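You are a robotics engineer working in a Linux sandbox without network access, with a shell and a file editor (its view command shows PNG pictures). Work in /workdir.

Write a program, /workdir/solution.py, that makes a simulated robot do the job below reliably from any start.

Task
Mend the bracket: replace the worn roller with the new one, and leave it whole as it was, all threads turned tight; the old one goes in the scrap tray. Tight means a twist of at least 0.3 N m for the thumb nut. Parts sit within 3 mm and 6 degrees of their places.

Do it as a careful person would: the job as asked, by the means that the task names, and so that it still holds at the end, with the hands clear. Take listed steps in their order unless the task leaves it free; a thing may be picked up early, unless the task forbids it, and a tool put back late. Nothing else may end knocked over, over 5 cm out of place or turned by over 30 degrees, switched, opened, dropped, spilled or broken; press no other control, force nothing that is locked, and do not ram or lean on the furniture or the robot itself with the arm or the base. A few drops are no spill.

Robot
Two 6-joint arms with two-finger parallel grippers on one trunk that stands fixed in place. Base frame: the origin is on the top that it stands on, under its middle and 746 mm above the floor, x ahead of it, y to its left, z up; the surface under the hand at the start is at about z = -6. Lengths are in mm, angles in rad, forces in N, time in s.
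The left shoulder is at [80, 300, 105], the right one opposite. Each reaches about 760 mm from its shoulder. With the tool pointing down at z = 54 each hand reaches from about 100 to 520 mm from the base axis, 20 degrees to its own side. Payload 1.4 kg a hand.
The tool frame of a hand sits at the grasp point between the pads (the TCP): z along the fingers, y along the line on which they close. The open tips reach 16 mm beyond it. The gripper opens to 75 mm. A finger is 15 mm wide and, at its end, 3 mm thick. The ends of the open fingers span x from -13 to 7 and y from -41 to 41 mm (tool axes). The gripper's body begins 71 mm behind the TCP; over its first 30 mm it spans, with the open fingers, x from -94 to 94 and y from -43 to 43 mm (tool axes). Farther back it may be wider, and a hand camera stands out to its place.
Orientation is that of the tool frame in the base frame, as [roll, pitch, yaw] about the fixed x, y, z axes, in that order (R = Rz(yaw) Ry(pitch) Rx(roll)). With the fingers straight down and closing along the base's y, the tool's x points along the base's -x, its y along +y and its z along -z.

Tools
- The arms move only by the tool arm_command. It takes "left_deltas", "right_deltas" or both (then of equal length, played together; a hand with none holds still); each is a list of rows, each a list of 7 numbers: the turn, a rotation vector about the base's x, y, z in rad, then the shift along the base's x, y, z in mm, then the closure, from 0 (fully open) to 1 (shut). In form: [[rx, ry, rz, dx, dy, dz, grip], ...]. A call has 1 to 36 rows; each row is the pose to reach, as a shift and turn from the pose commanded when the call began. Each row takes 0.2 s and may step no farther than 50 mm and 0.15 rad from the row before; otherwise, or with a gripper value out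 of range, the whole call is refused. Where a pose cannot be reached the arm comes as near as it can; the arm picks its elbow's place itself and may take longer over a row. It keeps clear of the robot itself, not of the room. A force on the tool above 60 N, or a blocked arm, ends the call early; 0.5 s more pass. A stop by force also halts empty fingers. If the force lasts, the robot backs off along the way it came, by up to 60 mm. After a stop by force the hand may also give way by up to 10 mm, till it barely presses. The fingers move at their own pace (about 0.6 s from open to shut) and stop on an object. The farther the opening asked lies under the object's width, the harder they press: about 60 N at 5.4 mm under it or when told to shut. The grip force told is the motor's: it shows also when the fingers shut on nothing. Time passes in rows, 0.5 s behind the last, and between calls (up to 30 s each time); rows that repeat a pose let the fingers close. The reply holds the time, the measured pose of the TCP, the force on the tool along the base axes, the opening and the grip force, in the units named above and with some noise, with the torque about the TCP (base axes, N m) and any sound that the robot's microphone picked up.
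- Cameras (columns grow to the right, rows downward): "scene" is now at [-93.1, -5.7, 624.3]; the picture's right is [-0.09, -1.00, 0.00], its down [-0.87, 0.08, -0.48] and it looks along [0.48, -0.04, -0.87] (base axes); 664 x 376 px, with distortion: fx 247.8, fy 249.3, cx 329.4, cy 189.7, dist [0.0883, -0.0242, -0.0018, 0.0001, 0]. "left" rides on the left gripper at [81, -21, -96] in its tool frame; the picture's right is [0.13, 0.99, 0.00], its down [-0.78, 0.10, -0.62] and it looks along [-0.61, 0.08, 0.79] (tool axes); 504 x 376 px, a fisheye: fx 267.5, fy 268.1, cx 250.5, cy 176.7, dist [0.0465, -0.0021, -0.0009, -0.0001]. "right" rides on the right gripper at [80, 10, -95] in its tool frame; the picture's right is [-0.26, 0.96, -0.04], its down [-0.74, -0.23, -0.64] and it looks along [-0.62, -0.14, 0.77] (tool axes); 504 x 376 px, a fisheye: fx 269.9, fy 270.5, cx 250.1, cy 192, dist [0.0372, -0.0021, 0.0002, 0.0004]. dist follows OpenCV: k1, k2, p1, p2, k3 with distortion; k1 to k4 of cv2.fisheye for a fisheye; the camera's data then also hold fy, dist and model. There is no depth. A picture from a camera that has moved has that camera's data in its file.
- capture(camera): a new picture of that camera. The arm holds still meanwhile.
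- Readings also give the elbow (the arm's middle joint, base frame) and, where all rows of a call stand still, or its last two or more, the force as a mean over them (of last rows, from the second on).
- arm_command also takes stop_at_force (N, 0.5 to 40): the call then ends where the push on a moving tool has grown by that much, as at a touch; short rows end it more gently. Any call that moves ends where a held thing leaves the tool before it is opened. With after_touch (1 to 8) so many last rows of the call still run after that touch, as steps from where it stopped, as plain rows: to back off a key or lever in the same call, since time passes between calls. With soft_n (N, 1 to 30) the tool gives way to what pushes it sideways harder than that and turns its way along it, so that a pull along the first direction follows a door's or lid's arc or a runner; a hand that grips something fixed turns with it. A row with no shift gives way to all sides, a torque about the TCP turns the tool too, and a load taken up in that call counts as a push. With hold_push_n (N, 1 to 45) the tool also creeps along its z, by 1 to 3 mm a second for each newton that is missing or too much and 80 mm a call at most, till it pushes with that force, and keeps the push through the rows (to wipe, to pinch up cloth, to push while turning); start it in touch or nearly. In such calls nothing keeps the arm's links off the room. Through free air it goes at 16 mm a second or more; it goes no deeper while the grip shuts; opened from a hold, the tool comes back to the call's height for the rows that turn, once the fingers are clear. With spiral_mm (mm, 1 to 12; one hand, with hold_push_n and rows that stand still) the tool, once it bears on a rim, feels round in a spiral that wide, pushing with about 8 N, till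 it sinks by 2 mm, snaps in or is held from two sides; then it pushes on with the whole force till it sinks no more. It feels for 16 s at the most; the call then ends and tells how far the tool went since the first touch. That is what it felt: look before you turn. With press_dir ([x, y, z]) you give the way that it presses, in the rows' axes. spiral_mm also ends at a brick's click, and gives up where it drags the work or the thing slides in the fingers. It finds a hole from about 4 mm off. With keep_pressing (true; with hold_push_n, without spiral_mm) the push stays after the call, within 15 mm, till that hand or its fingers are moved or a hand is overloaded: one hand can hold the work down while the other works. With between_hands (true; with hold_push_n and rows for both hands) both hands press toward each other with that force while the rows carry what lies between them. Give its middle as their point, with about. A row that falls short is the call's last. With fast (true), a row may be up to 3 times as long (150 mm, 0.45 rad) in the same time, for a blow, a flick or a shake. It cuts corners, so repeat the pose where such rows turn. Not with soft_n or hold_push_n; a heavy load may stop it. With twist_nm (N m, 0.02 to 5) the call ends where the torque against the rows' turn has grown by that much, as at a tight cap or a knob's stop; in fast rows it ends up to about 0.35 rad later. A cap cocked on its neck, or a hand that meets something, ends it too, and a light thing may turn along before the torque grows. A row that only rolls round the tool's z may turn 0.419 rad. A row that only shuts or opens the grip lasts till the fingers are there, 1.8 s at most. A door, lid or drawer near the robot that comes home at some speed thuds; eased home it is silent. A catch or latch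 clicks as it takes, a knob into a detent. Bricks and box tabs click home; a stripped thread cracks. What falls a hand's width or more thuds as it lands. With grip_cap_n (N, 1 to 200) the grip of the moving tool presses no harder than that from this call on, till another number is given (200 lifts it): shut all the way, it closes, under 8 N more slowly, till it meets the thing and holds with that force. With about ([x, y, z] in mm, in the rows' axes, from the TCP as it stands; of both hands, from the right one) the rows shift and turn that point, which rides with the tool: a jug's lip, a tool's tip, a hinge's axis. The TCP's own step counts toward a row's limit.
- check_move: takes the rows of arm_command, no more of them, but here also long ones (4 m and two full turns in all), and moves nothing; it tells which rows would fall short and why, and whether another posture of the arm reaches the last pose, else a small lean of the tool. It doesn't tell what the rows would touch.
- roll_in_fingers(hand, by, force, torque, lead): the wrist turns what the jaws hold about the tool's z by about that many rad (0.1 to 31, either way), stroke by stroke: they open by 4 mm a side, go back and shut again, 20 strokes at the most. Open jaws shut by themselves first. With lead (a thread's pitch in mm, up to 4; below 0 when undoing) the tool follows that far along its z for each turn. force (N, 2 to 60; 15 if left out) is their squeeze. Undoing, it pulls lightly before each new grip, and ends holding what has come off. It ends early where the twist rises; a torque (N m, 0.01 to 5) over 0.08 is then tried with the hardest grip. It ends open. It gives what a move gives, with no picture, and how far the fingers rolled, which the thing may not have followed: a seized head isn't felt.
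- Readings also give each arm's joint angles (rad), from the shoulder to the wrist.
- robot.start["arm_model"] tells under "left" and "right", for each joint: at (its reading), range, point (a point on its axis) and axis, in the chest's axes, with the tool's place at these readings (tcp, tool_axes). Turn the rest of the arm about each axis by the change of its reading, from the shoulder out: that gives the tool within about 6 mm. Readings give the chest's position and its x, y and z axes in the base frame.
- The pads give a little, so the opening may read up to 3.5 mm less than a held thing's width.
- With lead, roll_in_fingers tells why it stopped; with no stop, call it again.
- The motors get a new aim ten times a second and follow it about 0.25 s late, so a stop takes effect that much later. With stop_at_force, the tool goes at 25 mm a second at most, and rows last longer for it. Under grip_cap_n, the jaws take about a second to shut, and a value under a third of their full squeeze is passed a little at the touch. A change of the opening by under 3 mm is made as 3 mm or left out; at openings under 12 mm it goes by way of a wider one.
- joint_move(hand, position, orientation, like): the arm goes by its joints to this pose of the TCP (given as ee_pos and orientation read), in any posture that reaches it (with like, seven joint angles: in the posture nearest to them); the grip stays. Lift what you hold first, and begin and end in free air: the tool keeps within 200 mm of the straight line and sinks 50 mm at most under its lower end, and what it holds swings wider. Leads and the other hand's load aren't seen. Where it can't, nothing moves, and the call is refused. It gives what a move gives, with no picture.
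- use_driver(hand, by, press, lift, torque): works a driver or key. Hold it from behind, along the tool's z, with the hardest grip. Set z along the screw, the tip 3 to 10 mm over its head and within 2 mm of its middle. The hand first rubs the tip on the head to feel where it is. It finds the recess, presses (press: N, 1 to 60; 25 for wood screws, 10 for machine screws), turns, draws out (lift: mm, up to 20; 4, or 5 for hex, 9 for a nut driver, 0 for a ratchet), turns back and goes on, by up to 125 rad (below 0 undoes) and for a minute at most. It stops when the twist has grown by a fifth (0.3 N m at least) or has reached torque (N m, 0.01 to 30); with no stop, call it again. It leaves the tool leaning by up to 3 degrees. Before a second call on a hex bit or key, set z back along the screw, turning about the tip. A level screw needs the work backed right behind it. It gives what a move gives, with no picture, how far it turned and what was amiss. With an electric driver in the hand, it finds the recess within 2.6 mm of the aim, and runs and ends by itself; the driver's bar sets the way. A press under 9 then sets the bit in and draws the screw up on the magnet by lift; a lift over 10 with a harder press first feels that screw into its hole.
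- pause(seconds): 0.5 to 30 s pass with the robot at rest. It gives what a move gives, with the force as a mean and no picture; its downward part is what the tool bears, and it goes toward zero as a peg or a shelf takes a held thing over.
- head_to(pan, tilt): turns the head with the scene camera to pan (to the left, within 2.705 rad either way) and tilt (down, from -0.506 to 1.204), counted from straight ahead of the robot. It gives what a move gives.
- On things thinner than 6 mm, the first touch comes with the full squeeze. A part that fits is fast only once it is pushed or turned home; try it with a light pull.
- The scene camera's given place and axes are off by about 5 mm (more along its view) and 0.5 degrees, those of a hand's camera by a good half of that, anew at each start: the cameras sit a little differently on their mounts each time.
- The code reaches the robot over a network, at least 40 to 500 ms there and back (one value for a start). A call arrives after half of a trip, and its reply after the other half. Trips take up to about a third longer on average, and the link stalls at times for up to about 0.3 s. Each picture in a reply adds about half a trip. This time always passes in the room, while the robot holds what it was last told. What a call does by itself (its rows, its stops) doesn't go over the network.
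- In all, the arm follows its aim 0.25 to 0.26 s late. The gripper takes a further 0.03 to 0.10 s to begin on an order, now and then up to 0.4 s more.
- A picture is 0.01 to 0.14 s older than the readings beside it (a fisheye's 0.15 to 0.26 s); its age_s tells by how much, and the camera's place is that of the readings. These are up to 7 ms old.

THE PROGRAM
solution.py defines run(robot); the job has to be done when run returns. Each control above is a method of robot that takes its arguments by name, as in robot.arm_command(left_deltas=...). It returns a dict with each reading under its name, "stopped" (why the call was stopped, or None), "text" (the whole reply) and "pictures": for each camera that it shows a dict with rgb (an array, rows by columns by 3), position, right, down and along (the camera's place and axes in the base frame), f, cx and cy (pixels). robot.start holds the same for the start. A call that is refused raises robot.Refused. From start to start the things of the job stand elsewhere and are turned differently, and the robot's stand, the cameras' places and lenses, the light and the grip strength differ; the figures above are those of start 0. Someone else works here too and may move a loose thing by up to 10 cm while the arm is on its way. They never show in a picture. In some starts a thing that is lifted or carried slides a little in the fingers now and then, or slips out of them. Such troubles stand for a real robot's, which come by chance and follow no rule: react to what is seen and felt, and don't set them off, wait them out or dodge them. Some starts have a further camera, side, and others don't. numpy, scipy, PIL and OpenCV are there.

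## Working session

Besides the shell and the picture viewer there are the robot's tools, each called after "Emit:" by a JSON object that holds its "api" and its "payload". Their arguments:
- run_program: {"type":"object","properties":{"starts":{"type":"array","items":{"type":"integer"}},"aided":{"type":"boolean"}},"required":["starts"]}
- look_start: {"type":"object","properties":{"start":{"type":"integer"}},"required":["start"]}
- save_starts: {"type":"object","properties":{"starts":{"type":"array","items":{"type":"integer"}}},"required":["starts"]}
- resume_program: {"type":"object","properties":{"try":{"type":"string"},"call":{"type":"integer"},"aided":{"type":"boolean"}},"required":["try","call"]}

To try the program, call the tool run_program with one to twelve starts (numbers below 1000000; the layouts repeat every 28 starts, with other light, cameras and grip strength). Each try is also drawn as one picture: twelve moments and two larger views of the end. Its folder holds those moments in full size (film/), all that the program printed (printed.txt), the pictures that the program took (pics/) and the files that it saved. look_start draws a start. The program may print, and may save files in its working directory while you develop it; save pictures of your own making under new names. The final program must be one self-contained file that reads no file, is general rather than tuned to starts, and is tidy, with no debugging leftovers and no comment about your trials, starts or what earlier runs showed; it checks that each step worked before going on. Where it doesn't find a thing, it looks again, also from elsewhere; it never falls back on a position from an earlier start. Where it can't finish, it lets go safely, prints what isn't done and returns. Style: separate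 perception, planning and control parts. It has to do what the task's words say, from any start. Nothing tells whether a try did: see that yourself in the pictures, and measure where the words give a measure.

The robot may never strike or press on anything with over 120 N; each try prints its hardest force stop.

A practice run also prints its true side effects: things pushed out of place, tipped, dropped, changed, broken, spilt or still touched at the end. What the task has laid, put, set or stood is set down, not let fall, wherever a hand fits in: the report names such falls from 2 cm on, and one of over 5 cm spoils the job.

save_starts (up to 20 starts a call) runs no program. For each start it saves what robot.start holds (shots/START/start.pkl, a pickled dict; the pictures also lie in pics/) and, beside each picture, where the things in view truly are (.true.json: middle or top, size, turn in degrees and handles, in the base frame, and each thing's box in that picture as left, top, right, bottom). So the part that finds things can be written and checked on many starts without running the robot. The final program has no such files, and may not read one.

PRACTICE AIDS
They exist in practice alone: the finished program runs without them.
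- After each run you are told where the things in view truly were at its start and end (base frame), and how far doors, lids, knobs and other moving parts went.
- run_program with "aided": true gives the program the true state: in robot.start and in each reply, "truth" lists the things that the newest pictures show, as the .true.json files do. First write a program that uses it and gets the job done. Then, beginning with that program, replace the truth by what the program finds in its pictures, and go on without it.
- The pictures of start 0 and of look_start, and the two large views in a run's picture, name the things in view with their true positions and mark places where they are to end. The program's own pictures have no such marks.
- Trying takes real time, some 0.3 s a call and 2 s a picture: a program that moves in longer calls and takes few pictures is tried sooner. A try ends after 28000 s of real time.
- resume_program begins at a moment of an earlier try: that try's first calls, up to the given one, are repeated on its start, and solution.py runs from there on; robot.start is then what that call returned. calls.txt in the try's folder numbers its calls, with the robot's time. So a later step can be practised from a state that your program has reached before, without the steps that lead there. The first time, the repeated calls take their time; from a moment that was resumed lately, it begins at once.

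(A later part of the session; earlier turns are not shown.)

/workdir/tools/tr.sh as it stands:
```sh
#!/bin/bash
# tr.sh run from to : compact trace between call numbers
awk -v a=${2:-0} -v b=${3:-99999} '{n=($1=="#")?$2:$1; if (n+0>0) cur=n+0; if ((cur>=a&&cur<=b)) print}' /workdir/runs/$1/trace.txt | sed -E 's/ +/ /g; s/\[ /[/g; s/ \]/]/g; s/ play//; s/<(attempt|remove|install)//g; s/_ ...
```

Emit:
{"api": "run_program", "payload": {"starts": [57,59,60,61,62,63,64,66,67,68,72,161]}}

```text
start 57: the program ran to its end; ended at 2010 s after 990 calls; force stops 0; side effects: none; picture: runs/023_start57/film.png
truly, at the start (base frame, mm): bracket plate middle [321.0, -100.0, 49.0], turned -62.0 degrees; new roller middle [439.0, -414.0, 9.0], turned 145.0 degrees; roller middle [362.0, -178.0, 31.0], turned -62.0 degrees; nylon spacer middle [362.0, -178.0, 56.0], turned -62.0 degrees; axle brace middle [321.0, -100.0, 71.0], turned -62.0 degrees; idler arm middle [298.0, -57.0, 87.0], turned -62.0 degrees; damping bush middle [279.0, -21.0, 83.0], turned -62.0 degrees; damping bush middle [362.0, -178.0, 83.0], turned -62.0 degrees; retaining ring middle [279.0, -21.0, 47.0], turned -62.0 degrees; retaining ring middle [362.0, -178.0, 47.0], turned -62.0 degrees; thumb nut middle [279.0, -21.0, 97.0], turned -62.0 degrees; thumb nut middle [362.0, -178.0, 97.0], turned -62.0 degrees; worn roller middle [279.0, -21.0, 31.0], turned -62.0 degrees; scrap top [508.0, 250.0, 2.0], turned -89.0 degrees; scrap tray middle [508.0, 250.0, 11.0], turned -89.0 degrees; leaflet middle [692.0, -180.0, 139.0], turned -86.0 degrees
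truly, at the end (base frame, mm): bracket plate middle [321.0, -100.0, 49.0], turned -62.0 degrees; new roller middle [439.0, -414.0, 9.0], turned 145.0 degrees; roller middle [362.0, -178.0, 31.0], turned -62.0 degrees; nylon spacer middle [279.0, -22.0, 56.0], turned -62.0 degrees; nylon spacer middle [362.0, -178.0, 56.0], turned -62.0 degrees; axle brace middle [321.0, -100.0, 71.0], turned -62.0 degrees; idler arm middle [298.0, -57.0, 87.0], turned -62.0 degrees; damping bush middle [279.0, -22.0, 83.0], turned -62.0 degrees; damping bush middle [362.0, -178.0, 83.0], turned -62.0 degrees; retaining ring middle [279.0, -22.0, 47.0], turned -62.0 degrees; retaining ring middle [362.0, -178.0, 47.0], turned -62.0 degrees; thumb nut middle [325.0, -292.0, 7.0], turned 160.0 degrees; thumb nut middle [281.0, -229.0, 11.0], turned -165.0 degrees; worn roller middle [279.0, -22.0, 31.0], turned -62.0 degrees; scrap top [508.0, 250.0, 2.0], turned -89.0 degrees; scrap tray middle [508.0, 250.0, 11.0], turned -89.0 degrees
DROP 1 thumb nut [ 142. -146.  177.]
While trying to take off the thumb nut: the thumb nut slipped out of the fingers
While trying to take off the thumb nut: the thumb nut can't be found
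While trying to take off the thumb nut: the thumb nut can't be found
While trying to take off the thumb nut: the thumb nut can't be found
While trying to take off the thumb nut: the thumb nut can't be found
While trying to take off the thumb nut: the thumb nut can't be found
While trying to take off the thumb nut: the thumb nut can't be found
While trying to take off the thumb nut: the thumb nut can't be found
Not done: take off the thumb nut; take off the bush; take off the bush; take off the idler arm; take off the axle brace; take off the spacer; take off the retaining ring; scrap the worn roller; fit th
['== step 4 take the hands clear call 989 t 2002.8 size 0.9317']
real 2484 cpu 395

start 59: the program ran to its end; ended at 2050 s after 1152 calls; force stops 0; side effects: none; picture: runs/023_start59/film.png
truly, at the start (base frame, mm): bracket plate middle [349.0, -181.0, 47.0], turned -37.0 degrees; new roller middle [448.0, -408.0, 6.0], turned 22.0 degrees; roller middle [421.0, -236.0, 29.0], turned -37.0 degrees; axle brace middle [349.0, -181.0, 69.0], turned -37.0 degrees; idler arm middle [309.0, -151.0, 87.0], turned -37.0 degrees; damping bush middle [276.0, -126.0, 82.0], turned -37.0 degrees; damping bush middle [421.0, -236.0, 82.0], turned -37.0 degrees; retaining ring middle [276.0, -126.0, 45.0], turned -37.0 degrees; retaining ring middle [421.0, -236.0, 45.0], turned -37.0 degrees; thumb nut middle [276.0, -126.0, 96.0], turned -37.0 degrees; thumb nut middle [421.0, -236.0, 98.0], turned 107.0 degrees; worn roller middle [276.0, -126.0, 29.0], turned -37.0 degrees; scrap top [454.0, 196.0, -1.0], turned -77.0 degrees; scrap tray middle [454.0, 196.0, 9.0], turned -77.0 degrees; leaflet middle [663.0, -222.0, 121.0], turned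 -75.0 degrees
truly, at the end (base frame, mm): 
DROP 7 retaining ring [-18. -92. 162.]
While trying to take off the retaining ring: the retaining ring slipped out of the fingers
DROP 9 new roller [ 50. -72. 141.]
While trying to fit the new roller: the new roller slipped out of the fingers
While trying to fit the new roller: the new roller can't be found
While trying to fit the new roller: the new roller can't be found
While trying to fit the new roller: the new roller can't be found
While trying to fit the new roller: the new roller can't be found
While trying to fit the new roller: the new roller can't be found
While trying to fit the new roller: the new roller can't be found
While trying to fit the new roller: the new roller can't be found
Not done: fit the new roller; fit the retaining ring; fit the spacer; fit the axle brace; fit the idler arm; fit the bush; fit the bush; fit the thumb nut; fit the thumb nut; take the hands clear
['== step 12 take the hands clear call 1151 t 2041.5 size 0.95']
real 2525 cpu 453

start 60: the program ran to its end; ended at 1133 s after 802 calls; force stops 1, the hardest at 60 N; side effects: none; picture: runs/023_start60/film.png
truly, at the start (base frame, mm): bracket plate middle [274.0, -145.0, 51.0], turned -50.0 degrees; new roller middle [273.0, -332.0, 10.0], turned 176.0 degrees; roller middle [332.0, -214.0, 33.0], turned -50.0 degrees; axle brace middle [274.0, -145.0, 73.0], turned -50.0 degrees; idler arm middle [242.0, -107.0, 90.0], turned -50.0 degrees; damping bush middle [332.0, -214.0, 86.0], turned -50.0 degrees; retaining ring middle [216.0, -75.0, 49.0], turned -50.0 degrees; retaining ring middle [332.0, -214.0, 49.0], turned -50.0 degrees; thumb nut middle [216.0, -75.0, 99.0], turned -50.0 degrees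; thumb nut middle [332.0, -214.0, 100.0], turned -50.0 degrees; worn roller middle [216.0, -75.0, 33.0], turned -50.0 degrees; scrap top [452.0, 222.0, 3.0], turned -96.0 degrees; scrap tray middle [452.0, 222.0, 13.0], turned -96.0 degrees; leaflet middle [634.0, -85.0, 128.0], turned -90.0 degrees
truly, at the end (base frame, mm): bracket plate middle [274.0, -145.0, 51.0], turned -50.0 degrees; new roller middle [217.0, -76.0, 33.0], turned -117.0 degrees; roller middle [332.0, -214.0, 33.0], turned -50.0 degrees; nylon spacer middle [171.0, -472.0, 4.0], turned -178.0 degrees; nylon spacer middle [332.0, -214.0, 58.0], turned -50.0 degrees; axle brace middle [279.0, -494.0, 7.0], turned -165.0 degrees; idler arm middle [204.0, -427.0, 15.0], turned 153.0 degrees; damping bush middle [231.0, -388.0, 3.0], turned -135.0 degrees; damping bush middle [279.0, -412.0, 3.0], turned -109.0 degrees; retaining ring middle [216.0, -76.0, 48.0], turned -59.0 degrees; retaining ring middle [332.0, -214.0, 49.0], turned -50.0 degrees; thumb nut middle [353.0, -339.0, 8.0], turned 0.0 degrees; thumb nut middle [339.0, -399.0, 8.0], turned 9.0 degrees; worn roller middle [463.0, 229.0, 14.0], turned 49.0 degrees; scrap top [452.0, 222.0, 3.0], turned -96.0 degrees; scrap tray middle [452.0, 222.0, 13.0], turned -96.0 degrees
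w 1 (right hand): the force on the tool passed its limit at 60 N (the readings are from after the stop); the commanded pose 
While trying to fit the retaining ring: the retaining ring doesn't snap on
While trying to fit the retaining ring: the retaining ring doesn't snap on
While trying to fit the retaining ring: the retaining ring doesn't snap on
While trying to fit the retaining ring: the retaining ring doesn't snap on
While trying to fit the retaining ring: the retaining ring doesn't snap on
While trying to fit the retaining ring: the retaining ring doesn't snap on
While trying to fit the retaining ring: the retaining ring doesn't snap on
While trying to fit the retaining ring: the retaining ring doesn't snap on
Not done: fit the retaining ring; fit the spacer; fit the axle brace; fit the idler arm; fit the bush; fit the bush; fit the thumb nut; fit the thumb nut; take the hands clear
['== step 13 take the hands clear call 800 t 1127.7 size 0.951']
real 1792 cpu 34

start 61: the program ran to its end; ended at 221 s after 137 calls; force stops 0; side effects: none; picture: runs/023_start61/film.png
truly, at the start (base frame, mm): bracket plate middle [421.0, -146.0, 48.0], turned -46.0 degrees; new roller middle [481.0, -370.0, 7.0], turned -109.0 degrees; roller middle [485.0, -213.0, 30.0], turned -46.0 degrees; nylon spacer middle [357.0, -79.0, 56.0], turned -46.0 degrees; axle brace middle [421.0, -146.0, 71.0], turned -46.0 degrees; idler arm middle [386.0, -110.0, 89.0], turned -46.0 degrees; damping bush middle [357.0, -79.0, 84.0], turned -46.0 degrees; damping bush middle [485.0, -213.0, 84.0], turned -46.0 degrees; retaining ring middle [357.0, -79.0, 46.0], turned -46.0 degrees; retaining ring middle [485.0, -213.0, 46.0], turned -46.0 degrees;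 thumb nut middle [357.0, -79.0, 98.0], turned -46.0 degrees; thumb nut middle [485.0, -213.0, 98.0], turned -46.0 degrees; worn roller middle [357.0, -79.0, 30.0], turned -46.0 degrees; scrap top [448.0, 337.0, -1.0], turned -78.0 degrees; scrap tray middle [448.0, 337.0, 9.0], turned -78.0 degrees; leaflet middle [718.0, -99.0, 131.0], turned -76.0 degrees
truly, at the end (base frame, mm): bracket plate middle [421.0, -146.0, 48.0], turned -46.0 degrees; new roller middle [481.0, -370.0, 7.0], turned -109.0 degrees; roller middle [485.0, -213.0, 30.0], turned -46.0 degrees; nylon spacer middle [358.0, -80.0, 56.0], turned -46.0 degrees; axle brace middle [421.0, -146.0, 71.0], turned -46.0 degrees; idler arm middle [386.0, -110.0, 89.0], turned -46.0 degrees; damping bush middle [357.0, -80.0, 84.0], turned -46.0 degrees; damping bush middle [485.0, -213.0, 84.0], turned -46.0 degrees; retaining ring middle [357.0, -80.0, 46.0], turned -46.0 degrees; retaining ring middle [485.0, -213.0, 46.0], turned -46.0 degrees; thumb nut middle [357.0, -80.0, 98.0], turned -46.0 degrees; thumb nut middle [485.0, -213.0, 98.0], turned -46.0 degrees; worn roller middle [357.0, -80.0, 30.0], turned -46.0 degrees; scrap top [448.0, 337.0, -1.0], turned -78.0 degrees; scrap tray middle [448.0, 337.0, 9.0], turned -78.0 degrees
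rm was blocked (hand on something outside); the commanded pose is now the measured one
While trying to take off the thumb nut: something is in the left hand's way
While trying to take off the thumb nut: the left arm was stopped in row 9 (left hand): the arm was blocked (hand on something outside); the commanded pose is now the measured one
While trying to take off the thumb nut: the left arm was stopped in row 9 (left hand): the arm was blocked (hand on something outside); the commanded pose is now the measured one
While trying to take off the thumb nut: the left arm was stopped in row 9 (left hand): the arm was blocked (hand on something outside); the commanded pose is now the measured one
Not done: take off the thumb nut; take off the thumb nut; take off the bush; take off the bush; take off the idler arm; take off the axle brace; take off the spacer; take off the retaining ring; scrap
['== step 3 take the hands clear call 134 t 212.7 size 0.9707 ']
real 280 cpu 30

start 62: the program ran to its end; ended at 2159 s after 1112 calls; force stops 0; side effects: none; picture: runs/023_start62/film.png
truly, at the start (base frame, mm): bracket plate middle [249.0, -76.0, 49.0], turned -46.0 degrees; new roller middle [287.0, -438.0, 8.0], turned 76.0 degrees; roller middle [312.0, -142.0, 31.0], turned -46.0 degrees; nylon spacer middle [186.0, -10.0, 57.0], turned -46.0 degrees; nylon spacer middle [312.0, -142.0, 57.0], turned -46.0 degrees; axle brace middle [249.0, -76.0, 72.0], turned -46.0 degrees; idler arm middle [215.0, -40.0, 89.0], turned -46.0 degrees; damping bush middle [186.0, -10.0, 85.0], turned -46.0 degrees; damping bush middle [312.0, -142.0, 85.0], turned -46.0 degrees; retaining ring middle [186.0, -10.0, 47.0], turned -46.0 degrees; retaining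 ring middle [312.0, -142.0, 47.0], turned -46.0 degrees; thumb nut middle [186.0, -10.0, 100.0], turned -48.0 degrees; thumb nut middle [312.0, -142.0, 100.0], turned 49.0 degrees; worn roller middle [186.0, -10.0, 31.0], turned -46.0 degrees; scrap top [392.0, 272.0, 0.0], turned -82.0 degrees; scrap tray middle [392.0, 272.0, 10.0], turned -82.0 degrees
truly, at the end (base frame, mm): bracket plate middle [249.0, -76.0, 49.0], turned -46.0 degrees; new roller middle [287.0, -438.0, 8.0], turned 76.0 degrees; roller middle [312.0, -142.0, 31.0], turned -46.0 degrees; nylon spacer middle [188.0, -64.0, 18.0], turned -60.0 degrees; nylon spacer middle [312.0, -142.0, 57.0], turned -46.0 degrees; axle brace middle [218.0, -478.0, 5.0], turned 131.0 degrees; idler arm middle [237.0, -367.0, 13.0], turned 175.0 degrees; damping bush middle [265.0, -320.0, 1.0], turned -119.0 degrees; damping bush middle [337.0, -345.0, 1.0], turned -102.0 degrees; retaining ring middle [187.0, -10.0, 47.0], turned -46.0 degrees; retaining ring middle [312.0, -142.0, 47.0], turned -46.0 degrees; thumb nut middle [327.0, -297.0, 6.0], turned 176.0 degrees; thumb nut middle [349.0, -250.0, 6.0], turned -39.0 degrees; worn roller middle [187.0, -10.0, 31.0], turned -46.0 degrees; scrap top [392.0, 272.0, 0.0], turned -82.0 degrees; scrap tray middle [392.0, 272.0, 10.0], turned -82.0 degrees
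DROP 6 spacer [ 10. -26. 135.]
While trying to take off the spacer: the spacer slipped out of the fingers
While trying to take off the spacer: the spacer can't be found
While trying to take off the spacer: the spacer isn't where it was seen
While trying to take off the spacer: the spacer can't be found
While trying to take off the spacer: the spacer can't be found
While trying to take off the spacer: the spacer isn't where it was seen
While trying to take off the spacer: the spacer can't be found
While trying to take off the spacer: the spacer can't be found
Not done: take off the spacer; take off the retaining ring; scrap the worn roller; fit the new roller; fit the retaining ring; fit the spacer; fit the axle brace; fit the idler arm; fit the bush; fit 
['== step 9 take the hands clear call 1111 t 2151.6 size 0.962']
real 2412 cpu 384

start 63: the program ran to its end; ended at 185 s after 111 calls; force stops 0; side effects: none; picture: runs/023_start63/film.png
truly, at the start (base frame, mm): bracket plate middle [361.0, -207.0, 49.0], turned -103.0 degrees; new roller middle [277.0, -486.0, 8.0], turned 16.0 degrees; roller middle [340.0, -296.0, 31.0], turned -103.0 degrees; axle brace middle [361.0, -207.0, 71.0], turned -103.0 degrees; idler arm middle [372.0, -159.0, 89.0], turned -103.0 degrees; damping bush middle [381.0, -119.0, 84.0], turned -103.0 degrees; damping bush middle [340.0, -296.0, 84.0], turned -103.0 degrees; retaining ring middle [381.0, -118.0, 47.0], turned -103.0 degrees; retaining ring middle [340.0, -296.0, 47.0], turned -103.0 degrees; thumb nut middle [381.0, -118.0, 99.0], turned 122.0 degrees; thumb nut middle [340.0, -296.0, 98.0], turned -103.0 degrees; worn roller middle [381.0, -118.0, 31.0], turned -103.0 degrees;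 scrap top [493.0, 143.0, 0.0], turned -102.0 degrees; scrap tray middle [493.0, 143.0, 11.0], turned -102.0 degrees; leaflet middle [642.0, -199.0, 122.0], turned -93.0 degrees
truly, at the end (base frame, mm): bracket plate middle [361.0, -207.0, 49.0], turned -103.0 degrees; new roller middle [277.0, -486.0, 8.0], turned 16.0 degrees; roller middle [340.0, -296.0, 31.0], turned -103.0 degrees; nylon spacer middle [381.0, -119.0, 56.0], turned -103.0 degrees; nylon spacer middle [340.0, -296.0, 56.0], turned -103.0 degrees; axle brace middle [361.0, -207.0, 71.0], turned -103.0 degrees; idler arm middle [372.0, -159.0, 89.0], turned -103.0 degrees; damping bush middle [381.0, -119.0, 84.0], turned -103.0 degrees; damping bush middle [340.0, -296.0, 84.0], turned -103.0 degrees; retaining ring middle [381.0, -119.0, 47.0], turned -103.0 degrees; retaining ring middle [340.0, -296.0, 47.0], turned -103.0 degrees; thumb nut middle [381.0, -119.0, 99.0], turned 122.0 degrees; thumb nut middle [340.0, -296.0, 98.0], turned -103.0 degrees; worn roller middle [381.0, -119.0, 31.0], turned -103.0 degrees; scrap top [493.0, 143.0, 0.0], turned -102.0 degrees; scrap tray middle [493.0, 143.0, 11.0], turned -102.0 degrees
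thing is in the left hand's way
While trying to take off the thumb nut: something is in the left hand's way
Not done: take off the thumb nut; take off the thumb nut; take off the bush; take off the bush; take off the idler arm; take off the axle brace; take off the spacer; take off the retaining ring; scrap
While trying to take the hands clear: something is in the left hand's way
While trying to take the hands clear: something is in the left hand's way
While trying to take the hands clear: something is in the left hand's way
While trying to take the hands clear: something is in the left hand's way
While trying to take the hands clear: something is in the left hand's way
While trying to take the hands clear: something is in the left hand's way
While trying to take the hands clear: something is in the left hand's way
While trying to take the hands clear: something is in the left hand's way
['== step 3 take the hands clear call 79 t 142.9 size 0.9609 b']
real 154 cpu 28

start 64: the program ran to its end; ended at 192 s after 118 calls; force stops 0; side effects: none; picture: runs/023_start64/film.png
truly, at the start (base frame, mm): bracket plate middle [389.0, -139.0, 45.0], turned -93.0 degrees; new roller middle [463.0, -453.0, 5.0], turned 162.0 degrees; roller middle [384.0, -227.0, 27.0], turned -93.0 degrees; axle brace middle [389.0, -139.0, 67.0], turned -93.0 degrees; idler arm middle [391.0, -90.0, 83.0], turned -93.0 degrees; damping bush middle [393.0, -50.0, 79.0], turned -93.0 degrees; damping bush middle [384.0, -227.0, 79.0], turned -93.0 degrees; retaining ring middle [393.0, -50.0, 43.0], turned -93.0 degrees; retaining ring middle [384.0, -227.0, 43.0], turned -93.0 degrees; thumb nut middle [393.0, -50.0, 94.0], turned 0.0 degrees; thumb nut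 middle [384.0, -227.0, 94.0], turned -146.0 degrees; worn roller middle [393.0, -50.0, 27.0], turned -93.0 degrees; scrap top [502.0, 270.0, -2.0], turned -79.0 degrees; scrap tray middle [502.0, 270.0, 9.0], turned -79.0 degrees; leaflet middle [642.0, -49.0, 127.0], turned -99.0 degrees; drum belt box middle [677.0, -576.0, 24.0], turned -122.0 degrees
truly, at the end (base frame, mm): bracket plate middle [389.0, -139.0, 45.0], turned -93.0 degrees; new roller middle [463.0, -453.0, 5.0], turned 162.0 degrees; roller middle [385.0, -227.0, 27.0], turned -93.0 degrees; nylon spacer middle [393.0, -50.0, 52.0], turned -93.0 degrees; nylon spacer middle [385.0, -227.0, 52.0], turned -93.0 degrees; axle brace middle [389.0, -139.0, 67.0], turned -93.0 degrees; idler arm middle [391.0, -90.0, 83.0], turned -93.0 degrees; damping bush middle [393.0, -50.0, 79.0], turned -93.0 degrees; damping bush middle [385.0, -227.0, 79.0], turned -93.0 degrees; retaining ring middle [393.0, -50.0, 43.0], turned -93.0 degrees; retaining ring middle [385.0, -227.0, 43.0], turned -93.0 degrees; thumb nut middle [393.0, -50.0, 94.0], turned 0.0 degrees; thumb nut middle [385.0, -227.0, 94.0], turned -146.0 degrees; worn roller middle [393.0, -50.0, 27.0], turned -93.0 degrees; scrap top [502.0, 270.0, -2.0], turned -79.0 degrees; scrap tray middle [502.0, 270.0, 9.0], turned -79.0 degrees
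thing is in the left hand's way
While trying to take off the thumb nut: something is in the left hand's way
Not done: take off the thumb nut; take off the thumb nut; take off the bush; take off the bush; take off the idler arm; take off the axle brace; take off the spacer; take off the retaining ring; scrap
While trying to take the hands clear: something is in the left hand's way
While trying to take the hands clear: something is in the left hand's way
While trying to take the hands clear: something is in the left hand's way
While trying to take the hands clear: something is in the left hand's way
While trying to take the hands clear: something is in the left hand's way
While trying to take the hands clear: something is in the left hand's way
While trying to take the hands clear: something is in the left hand's way
While trying to take the hands clear: something is in the left hand's way
['== step 3 take the hands clear call 86 t 150.2 size 0.9289 b']
real 192 cpu 36

start 66: the program ran to its end; ended at 268 s after 165 calls; force stops 0; side effects: none; picture: runs/023_start66/film.png
truly, at the start (base frame, mm): bracket plate middle [427.0, -210.0, 50.0], turned -76.0 degrees; new roller middle [251.0, -198.0, 10.0], turned 155.0 degrees; roller middle [447.0, -296.0, 33.0], turned -76.0 degrees; nylon spacer middle [406.0, -125.0, 57.0], turned -76.0 degrees; nylon spacer middle [447.0, -296.0, 57.0], turned -76.0 degrees; axle brace middle [427.0, -210.0, 72.0], turned -76.0 degrees; idler arm middle [416.0, -164.0, 88.0], turned -76.0 degrees; damping bush middle [406.0, -125.0, 84.0], turned -76.0 degrees; damping bush middle [447.0, -296.0, 84.0], turned -76.0 degrees; retaining ring middle [406.0, -125.0, 48.0], turned -76.0 degrees;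 retaining ring middle [447.0, -296.0, 48.0], turned -76.0 degrees; thumb nut middle [406.0, -125.0, 99.0], turned 20.0 degrees; thumb nut middle [447.0, -296.0, 98.0], turned -76.0 degrees; worn roller middle [406.0, -125.0, 33.0], turned -76.0 degrees; scrap top [459.0, 283.0, 3.0], turned -108.0 degrees; scrap tray middle [459.0, 283.0, 13.0], turned -108.0 degrees
truly, at the end (base frame, mm): bracket plate middle [427.0, -210.0, 50.0], turned -76.0 degrees; new roller middle [251.0, -198.0, 10.0], turned 155.0 degrees; roller middle [448.0, -296.0, 33.0], turned -76.0 degrees; nylon spacer middle [406.0, -125.0, 57.0], turned -76.0 degrees; nylon spacer middle [448.0, -296.0, 57.0], turned -76.0 degrees; axle brace middle [427.0, -210.0, 72.0], turned -76.0 degrees; idler arm middle [416.0, -164.0, 88.0], turned -76.0 degrees; damping bush middle [406.0, -125.0, 84.0], turned -76.0 degrees; damping bush middle [448.0, -296.0, 84.0], turned -76.0 degrees; retaining ring middle [406.0, -125.0, 48.0], turned -76.0 degrees; retaining ring middle [448.0, -296.0, 48.0], turned -76.0 degrees; thumb nut middle [406.0, -125.0, 99.0], turned 20.0 degrees; thumb nut middle [448.0, -296.0, 98.0], turned -76.0 degrees; worn roller middle [406.0, -125.0, 33.0], turned -76.0 degrees; scrap top [459.0, 283.0, 3.0], turned -108.0 degrees; scrap tray middle [459.0, 283.0, 13.0], turned -108.0 degrees
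thing is in the left hand's way
While trying to take off the thumb nut: something is in the left hand's way
Not done: take off the thumb nut; take off the thumb nut; take off the bush; take off the bush; take off the idler arm; take off the axle brace; take off the spacer; take off the retaining ring; scrap
While trying to take the hands clear: something is in the left hand's way
While trying to take the hands clear: something is in the left hand's way
While trying to take the hands clear: something is in the left hand's way
While trying to take the hands clear: something is in the left hand's way
While trying to take the hands clear: something is in the left hand's way
While trying to take the hands clear: something is in the left hand's way
While trying to take the hands clear: something is in the left hand's way
While trying to take the hands clear: something is in the left hand's way
['== step 3 take the hands clear call 133 t 227.5 size 0.9270 ']
real 313 cpu 34

start 67: the program ran to its end; ended at 2545 s after 1558 calls; force stops 0; side effects: none; picture: runs/023_start67/film.png
truly, at the start (base frame, mm): bracket plate middle [381.0, -95.0, 50.0], turned -69.0 degrees; new roller middle [253.0, -230.0, 9.0], turned -78.0 degrees; roller middle [414.0, -181.0, 32.0], turned -69.0 degrees; nylon spacer middle [414.0, -181.0, 58.0], turned -69.0 degrees; axle brace middle [381.0, -95.0, 73.0], turned -69.0 degrees; idler arm middle [362.0, -48.0, 90.0], turned -69.0 degrees; damping bush middle [347.0, -9.0, 86.0], turned -69.0 degrees; damping bush middle [414.0, -181.0, 86.0], turned -69.0 degrees; retaining ring middle [347.0, -9.0, 48.0], turned -69.0 degrees; retaining ring middle [414.0, -181.0, 48.0], turned -69.0 degrees; thumb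 nut middle [347.0, -9.0, 100.0], turned 91.0 degrees; thumb nut middle [414.0, -181.0, 100.0], turned -69.0 degrees; worn roller middle [347.0, -9.0, 32.0], turned -69.0 degrees; scrap top [413.0, 247.0, 1.0], turned -89.0 degrees; scrap tray middle [413.0, 247.0, 11.0], turned -89.0 degrees; leaflet middle [688.0, -18.0, 128.0], turned -79.0 degrees
truly, at the end (base frame, mm): bracket plate middle [383.0, -95.0, 50.0], turned -69.0 degrees; new roller middle [349.0, -9.0, 32.0], turned -51.0 degrees; roller middle [416.0, -181.0, 32.0], turned -69.0 degrees; nylon spacer middle [349.0, -9.0, 58.0], turned 66.0 degrees; nylon spacer middle [416.0, -181.0, 58.0], turned -69.0 degrees; axle brace middle [383.0, -95.0, 73.0], turned -69.0 degrees; idler arm middle [365.0, -49.0, 90.0], turned -69.0 degrees; damping bush middle [349.0, -9.0, 86.0], turned -54.0 degrees; retaining ring middle [349.0, -9.0, 48.0], turned 33.0 degrees; retaining ring middle [416.0, -181.0, 48.0], turned -69.0 degrees; thumb nut middle [350.0, -281.0, 7.0], turned 41.0 degrees; thumb nut middle [416.0, -181.0, 100.0], turned -31.0 degrees; worn roller middle [419.0, 246.0, 13.0], turned 32.0 degrees; scrap top [413.0, 247.0, 1.0], turned -89.0 degrees; scrap tray middle [413.0, 247.0, 11.0], turned -89.0 degrees
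pacer slipped out of the fingers
DROP 10 retaining ring [ 30. -88. 133.]
While trying to fit the retaining ring: the retaining ring slipped out of the fingers
DROP 11 spacer [ 60. -98. 134.]
While trying to fit the spacer: the spacer slipped out of the fingers
DROP 16 thumb nut [ 166. -154.  138.]
While trying to fit the thumb nut: the thumb nut slipped out of the fingers
While trying to fit the thumb nut: the thumb nut isn't on its seat
While trying to fit the thumb nut: the thumb nut isn't on its seat
While trying to fit the thumb nut: the thumb nut can't be found
While trying to fit the thumb nut: the thumb nut isn't on its seat
While trying to fit the thumb nut: the thumb nut can't be found
While trying to fit the thumb nut: the thumb nut can't be found
While trying to fit the thumb nut: the thumb nut can't be found
Not done: fit the thumb nut; fit the thumb nut; take the hands clear
['== step 19 take the hands clear call 1557 t 2538.8 size 0.97']
real 3579 cpu 260

start 68: the program ran to its end; ended at 1664 s after 1009 calls; force stops 0; side effects: none; picture: runs/023_start68/film.png
truly, at the start (base frame, mm): bracket plate middle [330.0, -195.0, 47.0], turned -71.0 degrees; new roller middle [348.0, -445.0, 6.0], turned -167.0 degrees; roller middle [359.0, -281.0, 29.0], turned -71.0 degrees; axle brace middle [330.0, -195.0, 70.0], turned -71.0 degrees; idler arm middle [314.0, -147.0, 87.0], turned -71.0 degrees; damping bush middle [300.0, -108.0, 83.0], turned -71.0 degrees; damping bush middle [359.0, -281.0, 83.0], turned -71.0 degrees; retaining ring middle [300.0, -108.0, 45.0], turned -71.0 degrees; retaining ring middle [359.0, -281.0, 45.0], turned -71.0 degrees; thumb nut middle [300.0, -108.0, 98.0], turned 15.0 degrees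; thumb nut middle [359.0, -281.0, 98.0], turned 167.0 degrees; worn roller middle [300.0, -108.0, 29.0], turned -71.0 degrees; scrap top [476.0, 155.0, -1.0], turned -111.0 degrees; scrap tray middle [476.0, 155.0, 9.0], turned -111.0 degrees; leaflet middle [635.0, -314.0, 127.0], turned -104.0 degrees
truly, at the end (base frame, mm): bracket plate middle [330.0, -195.0, 47.0], turned -71.0 degrees; new roller middle [348.0, -445.0, 6.0], turned -167.0 degrees; roller middle [360.0, -282.0, 29.0], turned -71.0 degrees; nylon spacer middle [301.0, -109.0, 55.0], turned -71.0 degrees; nylon spacer middle [360.0, -282.0, 55.0], turned -71.0 degrees; axle brace middle [331.0, -195.0, 70.0], turned -71.0 degrees; idler arm middle [317.0, -148.0, 87.0], turned -67.0 degrees; damping bush middle [230.0, -389.0, -1.0], turned -162.0 degrees; damping bush middle [138.0, -29.0, 5.0], turned 9.0 degrees; retaining ring middle [301.0, -109.0, 45.0], turned -71.0 degrees; retaining ring middle [360.0, -282.0, 45.0], turned -71.0 degrees; thumb nut middle [255.0, -319.0, 4.0], turned -82.0 degrees; thumb nut middle [255.0, -390.0, 4.0], turned 117.0 degrees; worn roller middle [301.0, -109.0, 29.0], turned -71.0 degrees; scrap top [476.0, 155.0, -1.0], turned -111.0 degrees; scrap tray middle [476.0, 155.0, 9.0], turned -111.0 degrees
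DROP 0 thumb nut [ 16. -51. 161.]
While trying to take off the thumb nut: the thumb nut slipped out of the fingers
DROP 3 bush [127. -35. 134.]
While trying to take off the bush: the bush slipped out of the fingers
While trying to take off the bush: the bush didn't stay where it was put
While trying to take off the bush: the bush can't be found
While trying to take off the bush: the bush can't be found
While trying to take off the bush: the bush can't be found
While trying to take off the bush: the bush can't be found
While trying to take off the bush: the bush can't be found
While trying to take off the bush: the bush can't be found
Not done: take off the bush; take off the idler arm; take off the axle brace; take off the spacer; take off the retaining ring; scrap the worn roller; fit the new roller; fit the retaining ring; fit t
['== step 6 take the hands clear call 1008 t 1658.6 size 0.966']
real 2039 cpu 209

start 72: the program ran to its end; ended at 2140 s after 1300 calls; force stops 0; side effects: none; picture: runs/023_start72/film.png
truly, at the start (base frame, mm): bracket plate middle [333.0, -116.0, 48.0], turned -162.0 degrees; new roller middle [289.0, -514.0, 9.0], turned 162.0 degrees; roller middle [249.0, -142.0, 31.0], turned -162.0 degrees; nylon spacer middle [417.0, -89.0, 55.0], turned -162.0 degrees; axle brace middle [333.0, -116.0, 70.0], turned -162.0 degrees; idler arm middle [379.0, -101.0, 87.0], turned -162.0 degrees; damping bush middle [417.0, -89.0, 83.0], turned -162.0 degrees; retaining ring middle [417.0, -89.0, 46.0], turned -162.0 degrees; retaining ring middle [249.0, -142.0, 46.0], turned -162.0 degrees; thumb nut middle [417.0, -89.0, 96.0], turned -9.0 degrees; thumb nut middle [249.0, -142.0, 98.0], turned 73.0 degrees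; worn roller middle [417.0, -89.0, 31.0], turned -162.0 degrees; scrap top [469.0, 156.0, 1.0], turned -101.0 degrees; scrap tray middle [469.0, 156.0, 10.0], turned -101.0 degrees; leaflet middle [637.0, -321.0, 128.0], turned -90.0 degrees
truly, at the end (base frame, mm): bracket plate middle [329.0, -107.0, 48.0], turned -163.0 degrees; new roller middle [413.0, -82.0, 31.0], turned 40.0 degrees; roller middle [244.0, -133.0, 31.0], turned -163.0 degrees; nylon spacer middle [244.0, -133.0, 55.0], turned -163.0 degrees; axle brace middle [328.0, -107.0, 70.0], turned -163.0 degrees; idler arm middle [374.0, -93.0, 87.0], turned -163.0 degrees; damping bush middle [412.0, -82.0, 83.0], turned 49.0 degrees; damping bush middle [243.0, -133.0, 83.0], turned -59.0 degrees; retaining ring middle [413.0, -81.0, 46.0], turned -33.0 degrees; retaining ring middle [244.0, -133.0, 46.0], turned -163.0 degrees; thumb nut middle [413.0, -81.0, 96.0], turned 178.0 degrees; thumb nut middle [244.0, -133.0, 96.0], turned -106.0 degrees; worn roller middle [489.0, 150.0, 12.0], turned -122.0 degrees; scrap top [471.0, 156.0, 1.0], turned -101.0 degrees; scrap tray middle [471.0, 156.0, 10.0], turned -101.0 degrees; leaflet middle [637.0, -321.0, 128.0], turned -90.0 degrees
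DROP 3 bush [ 87.  25. 133.]
While trying to take off the bush: the bush slipped out of the fingers
DROP 8 worn roller [ 43.  10. 144.]
While trying to scrap the worn roller: the worn roller slipped out of the fingers
DROP 9 new roller [104. 276. 142.]
While trying to fit the new roller: the new roller slipped out of the fingers
DROP 15 bush [  1.  92. 133.]
While trying to fit the bush: the bush slipped out of the fingers
DROP 17 thumb nut [ 61. 173. 156.]
While trying to fit the thumb nut: the thumb nut slipped out of the fingers
The roller is replaced and both thumb nuts are tight.
['== step 18 take the hands clear call 1299 t 2135.6 size 0.93']
real 3672 cpu 130

start 161: the program ran to its end; ended at 201 s after 124 calls; force stops 0; side effects: none; picture: runs/023_start161/film.png
truly, at the start (base frame, mm): bracket plate middle [375.0, -153.0, 49.0], turned -121.0 degrees; new roller middle [144.0, -389.0, 8.0], turned 128.0 degrees; roller middle [329.0, -230.0, 31.0], turned -121.0 degrees; axle brace middle [375.0, -153.0, 71.0], turned -121.0 degrees; idler arm middle [400.0, -111.0, 88.0], turned -121.0 degrees; damping bush middle [420.0, -76.0, 83.0], turned -121.0 degrees; damping bush middle [329.0, -230.0, 84.0], turned -121.0 degrees; retaining ring middle [420.0, -76.0, 47.0], turned -121.0 degrees; retaining ring middle [329.0, -230.0, 47.0], turned -121.0 degrees; thumb nut middle [420.0, -76.0, 97.0], turned -121.0 degrees; thumb nut middle [329.0, -230.0, 99.0], turned 6.0 degrees; worn roller middle [420.0, -76.0, 31.0], turned -121.0 degrees; scrap top [497.0, 273.0, 1.0], turned -84.0 degrees; scrap tray middle [497.0, 273.0, 11.0], turned -84.0 degrees; leaflet middle [641.0, -82.0, 129.0], turned -101.0 degrees; drum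 belt box middle [538.0, -596.0, 26.0], turned -142.0 degrees
truly, at the end (base frame, mm): bracket plate middle [375.0, -153.0, 49.0], turned -121.0 degrees; new roller middle [144.0, -389.0, 8.0], turned 128.0 degrees; roller middle [329.0, -230.0, 31.0], turned -121.0 degrees; nylon spacer middle [329.0, -230.0, 56.0], turned -121.0 degrees; axle brace middle [375.0, -153.0, 71.0], turned -121.0 degrees; idler arm middle [400.0, -111.0, 88.0], turned -121.0 degrees; damping bush middle [329.0, -230.0, 84.0], turned -121.0 degrees; retaining ring middle [420.0, -76.0, 47.0], turned -121.0 degrees; retaining ring middle [329.0, -230.0, 47.0], turned -121.0 degrees; thumb nut middle [420.0, -76.0, 97.0], turned -121.0 degrees; thumb nut middle [329.0, -230.0, 99.0], turned 6.0 degrees; worn roller middle [420.0, -76.0, 31.0], turned -121.0 degrees; scrap top [497.0, 273.0, 1.0], turned -84.0 degrees; scrap tray middle [497.0, 273.0, 11.0], turned -84.0 degrees; drum belt box middle [538.0, -596.0, 26.0], turned -142.0 degrees
thing is in the left hand's way
While trying to take off the thumb nut: something is in the left hand's way
Not done: take off the thumb nut; take off the thumb nut; take off the bush; take off the bush; take off the idler arm; take off the axle brace; take off the spacer; take off the retaining ring; scrap
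While trying to take the hands clear: something is in the left hand's way
While trying to take the hands clear: something is in the left hand's way
While trying to take the hands clear: something is in the left hand's way
While trying to take the hands clear: something is in the left hand's way
While trying to take the hands clear: something is in the left hand's way
While trying to take the hands clear: something is in the left hand's way
While trying to take the hands clear: something is in the left hand's way
While trying to take the hands clear: something is in the left hand's way
['== step 3 take the hands clear call 92 t 159.5 size 0.9428 b']
real 193 cpu 41
```

```bash
cd /workdir && ERR=1 W=175 tools/tr.sh 023_start63 28 48 | grep -v match; for r in 61 64 66 161; do grep -m1 -B1 -A3 "blocked" runs/023_start$r/trace.txt | sed -E 's/ +/ /g' | cut -c1-150 | sed -n '1,2p;4p'; done
```

```text
 28 [move<touch_plate<plate_held] l tips [-39.7 -43.9 159.5] err [-0.1 -0. 0.3 -3.9 4.4 0.1] F [-0.8, 2.9, -1.2] Tz 0.02 g 0.0 o 13.5
 29 [move<touch_plate<plate_held] l tips [-38.4 -44.1 53.] err [-1.4 2.6 -0.5 -3. 4.1 -0.] F [-0.1, -0.8, 1.4] Tz -0.04 g 0.1 o 13.5
 31 [move<touch_plate<plate_held] l tips [-38.3 -44.1 36.1] err [-1.4 3.3 -0.9 -1.2 3.8 -1.3] F [-0.8, -0.7, 1.1] Tz -0.02 g 0.0 o 13.5
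 32 [settle<touch_plate<plate_held] l tips [-39.4 -44.3 33.2] err [-0.6 0.5 -0.1 -4.7 -2.3 1.6] F [0.0, -0.5, 1.4] Tz 0.0 g 0.0 o 13.5
 34 [move<touch_plate<plate_held] l tips [-37.9 -42.9 26.4] err [-1. 5.3 -0.9 -16.5 -4.1 0.9] F [-0.5, 1.1, 1.5] Tz -0.03 g 0.0 o 13.5
 # 35 arm_command ['stopped in row 9 (left hand): the arm was blocked (hand on something outside); the commanded pose is now the measured one']
While trying to take off the thumb nut: the left arm was stopped in row 9 (left hand): the arm was blocked (hand on something outside); the commanded pose is now the measured 
 37 [move<travel<_dropping] l tips [-45.9 -47.6 100.1] err [4.6 -36.9 1.7 123.2 10.2 -0.6] F [-0.3, 1.0, -1.4] Tz 0.01 g 0.2 o 13.5
 38 [travel<_dropping<hover] l tips [-111.6 -115.4 128.] err [0.8 -32.6 5.4 117.6 4.7 -12.5] F [0.1, 0.1, 0.3] Tz -0.01 g 0.0 o 74.7
 39 [settle<travel<_dropping] l tips [-106.9 -110.4 138.7] err [0.3 -20.4 5.5 70.8 5.7 5.6] F [1.0, 0.2, 0.1] Tz -0.04 g 0.0 o 74.7
 40 [settle<travel<_dropping] l tips [-107.5 -109. 139.2] err [1.6 -19.7 5.7 68.8 6.7 5.] F [0.3, 1.3, -1.1] Tz -0.06 g 0.1 o 74.7
 41 [settle<travel<_dropping] l tips [-108.2 -108.3 139.] err [2.5 -19.8 5.7 68.8 6.7 5.] F [-0.1, -0.4, 0.1] Tz 0.02 g 0.1 o 74.7
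While trying to take off the thumb nut: something is in the left hand's way
 43 [travel<_dropping<go_to_rest] r tips [276.7 -118.2 188.6] err [0.1 0.6 -1.2 0.7 -135.8 -4.9] F [-0.6, 1.3, -1.7] Tz 0.0 g 0.2 o 75.0
 44 [travel<_dropping<hover] l tips [13.5 -120. 135.1] err [5.7 -25.1 4. 100.6 -1. -10.5] F [0.3, 0.6, -0.3] Tz 0.04 g 0.0 o 74.7
 45 [settle<travel<_dropping] l tips [17.1 -114.7 143.1] err [3.7 -15.5 4.9 68.7 -5.5 -17.3] F [-0.5, 1.8, 0.1] Tz 0.03 g 0.1 o 74.7
 46 [settle<travel<_dropping] l tips [18.3 -114.6 142.8] err [2.7 -15.5 5.5 66.8 -5.3 -17.3] F [0.6, 0.8, 0.4] Tz -0.03 g 0.1 o 74.7
 47 [settle<travel<_dropping] l tips [18.1 -114.3 142.9] err [3. -15.3 5.6 66.8 -5.3 -17.3] F [0.1, 0.8, 0.4] Tz 0.0 g 0.2 o 74.7
While trying to take off the thumb nut: something is in the left hand's way
 37 play [move<touch_plate<plate_held] l tips [-129.2 38.8 25. ] err [ 0.3 -4.6 -1.8 17.1 -1.2 0.4] F [-0.3, 0.6, 0.5] Tz 0.02 g 0.1 o 14.0
 # 38 arm_command ['stopped in row 9 (left hand): the arm was blocked (hand on something outside); the commanded pose is now the measured one']
 40 play [move<travel<_dropping] l tips [-140.9 32.5 115. ] err [ 2.3 24.4 -1.1 -90.4 4.2 7.4] F [0.8, 0.0, -0.6] Tz -0.01 g 0.2 o 14.0
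 36 play [move<touch_plate<plate_held] l tips [-38.4 -44.2 25.7] err [-0.6 4. -1. -8.9 -2.4 -2.1] F [-0.6, 1.2, 1.4] Tz -0.01 g 0.0 o 14.3
 # 37 arm_command ['stopped in row 9 (left hand): the arm was blocked (hand on something outside); the commanded pose is now the measured one']
 39 play [move<travel<_dropping] l tips [-44. -50.5 119.5] err [ 2. -21.9 0.1 81.5 0.9 -4.7] F [-0.1, 0.2, -0.9] Tz 0.03 g 0.1 o 14.3
 52 play [move<touch_plate<plate_held] l tips [-134.8 43. 25.5] err [-0.7 -3.8 -1.1 7.5 1.4 -1.5] F [-0.3, -1.1, 0.0] Tz 0.02 g 0.1 o 13.9
 # 53 arm_command ['stopped in row 9 (left hand): the arm was blocked (hand on something outside); the commanded pose is now the measured one']
 55 play [travel<_dropping<go_to_rest] r tips [ 125.5 -240.8 194. ] err [ 0.8 0.4 0.2 1. -117.6 -4.4] F [0.3, 0.3, -1.2] Tz 0.0 g 0.1 o 74.9
 37 play [move<touch_plate<plate_held] l tips [148. -31.7 24.8] err [-1.2 3.7 -2.2 -8.2 -0.2 2.4] F [0.6, -1.5, 1.2] Tz 0.0 g 0.1 o 14.5
 # 38 arm_command ['stopped in row 9 (left hand): the arm was blocked (hand on something outside); the commanded pose is now the measured one']
 # 39 check_move ['right hand would fall short: row 14, 15, 16, 17, 18, 19, 20, 21, 22, 23 (row 14: the arm would meet the other arm; short by 15.0 mm
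```

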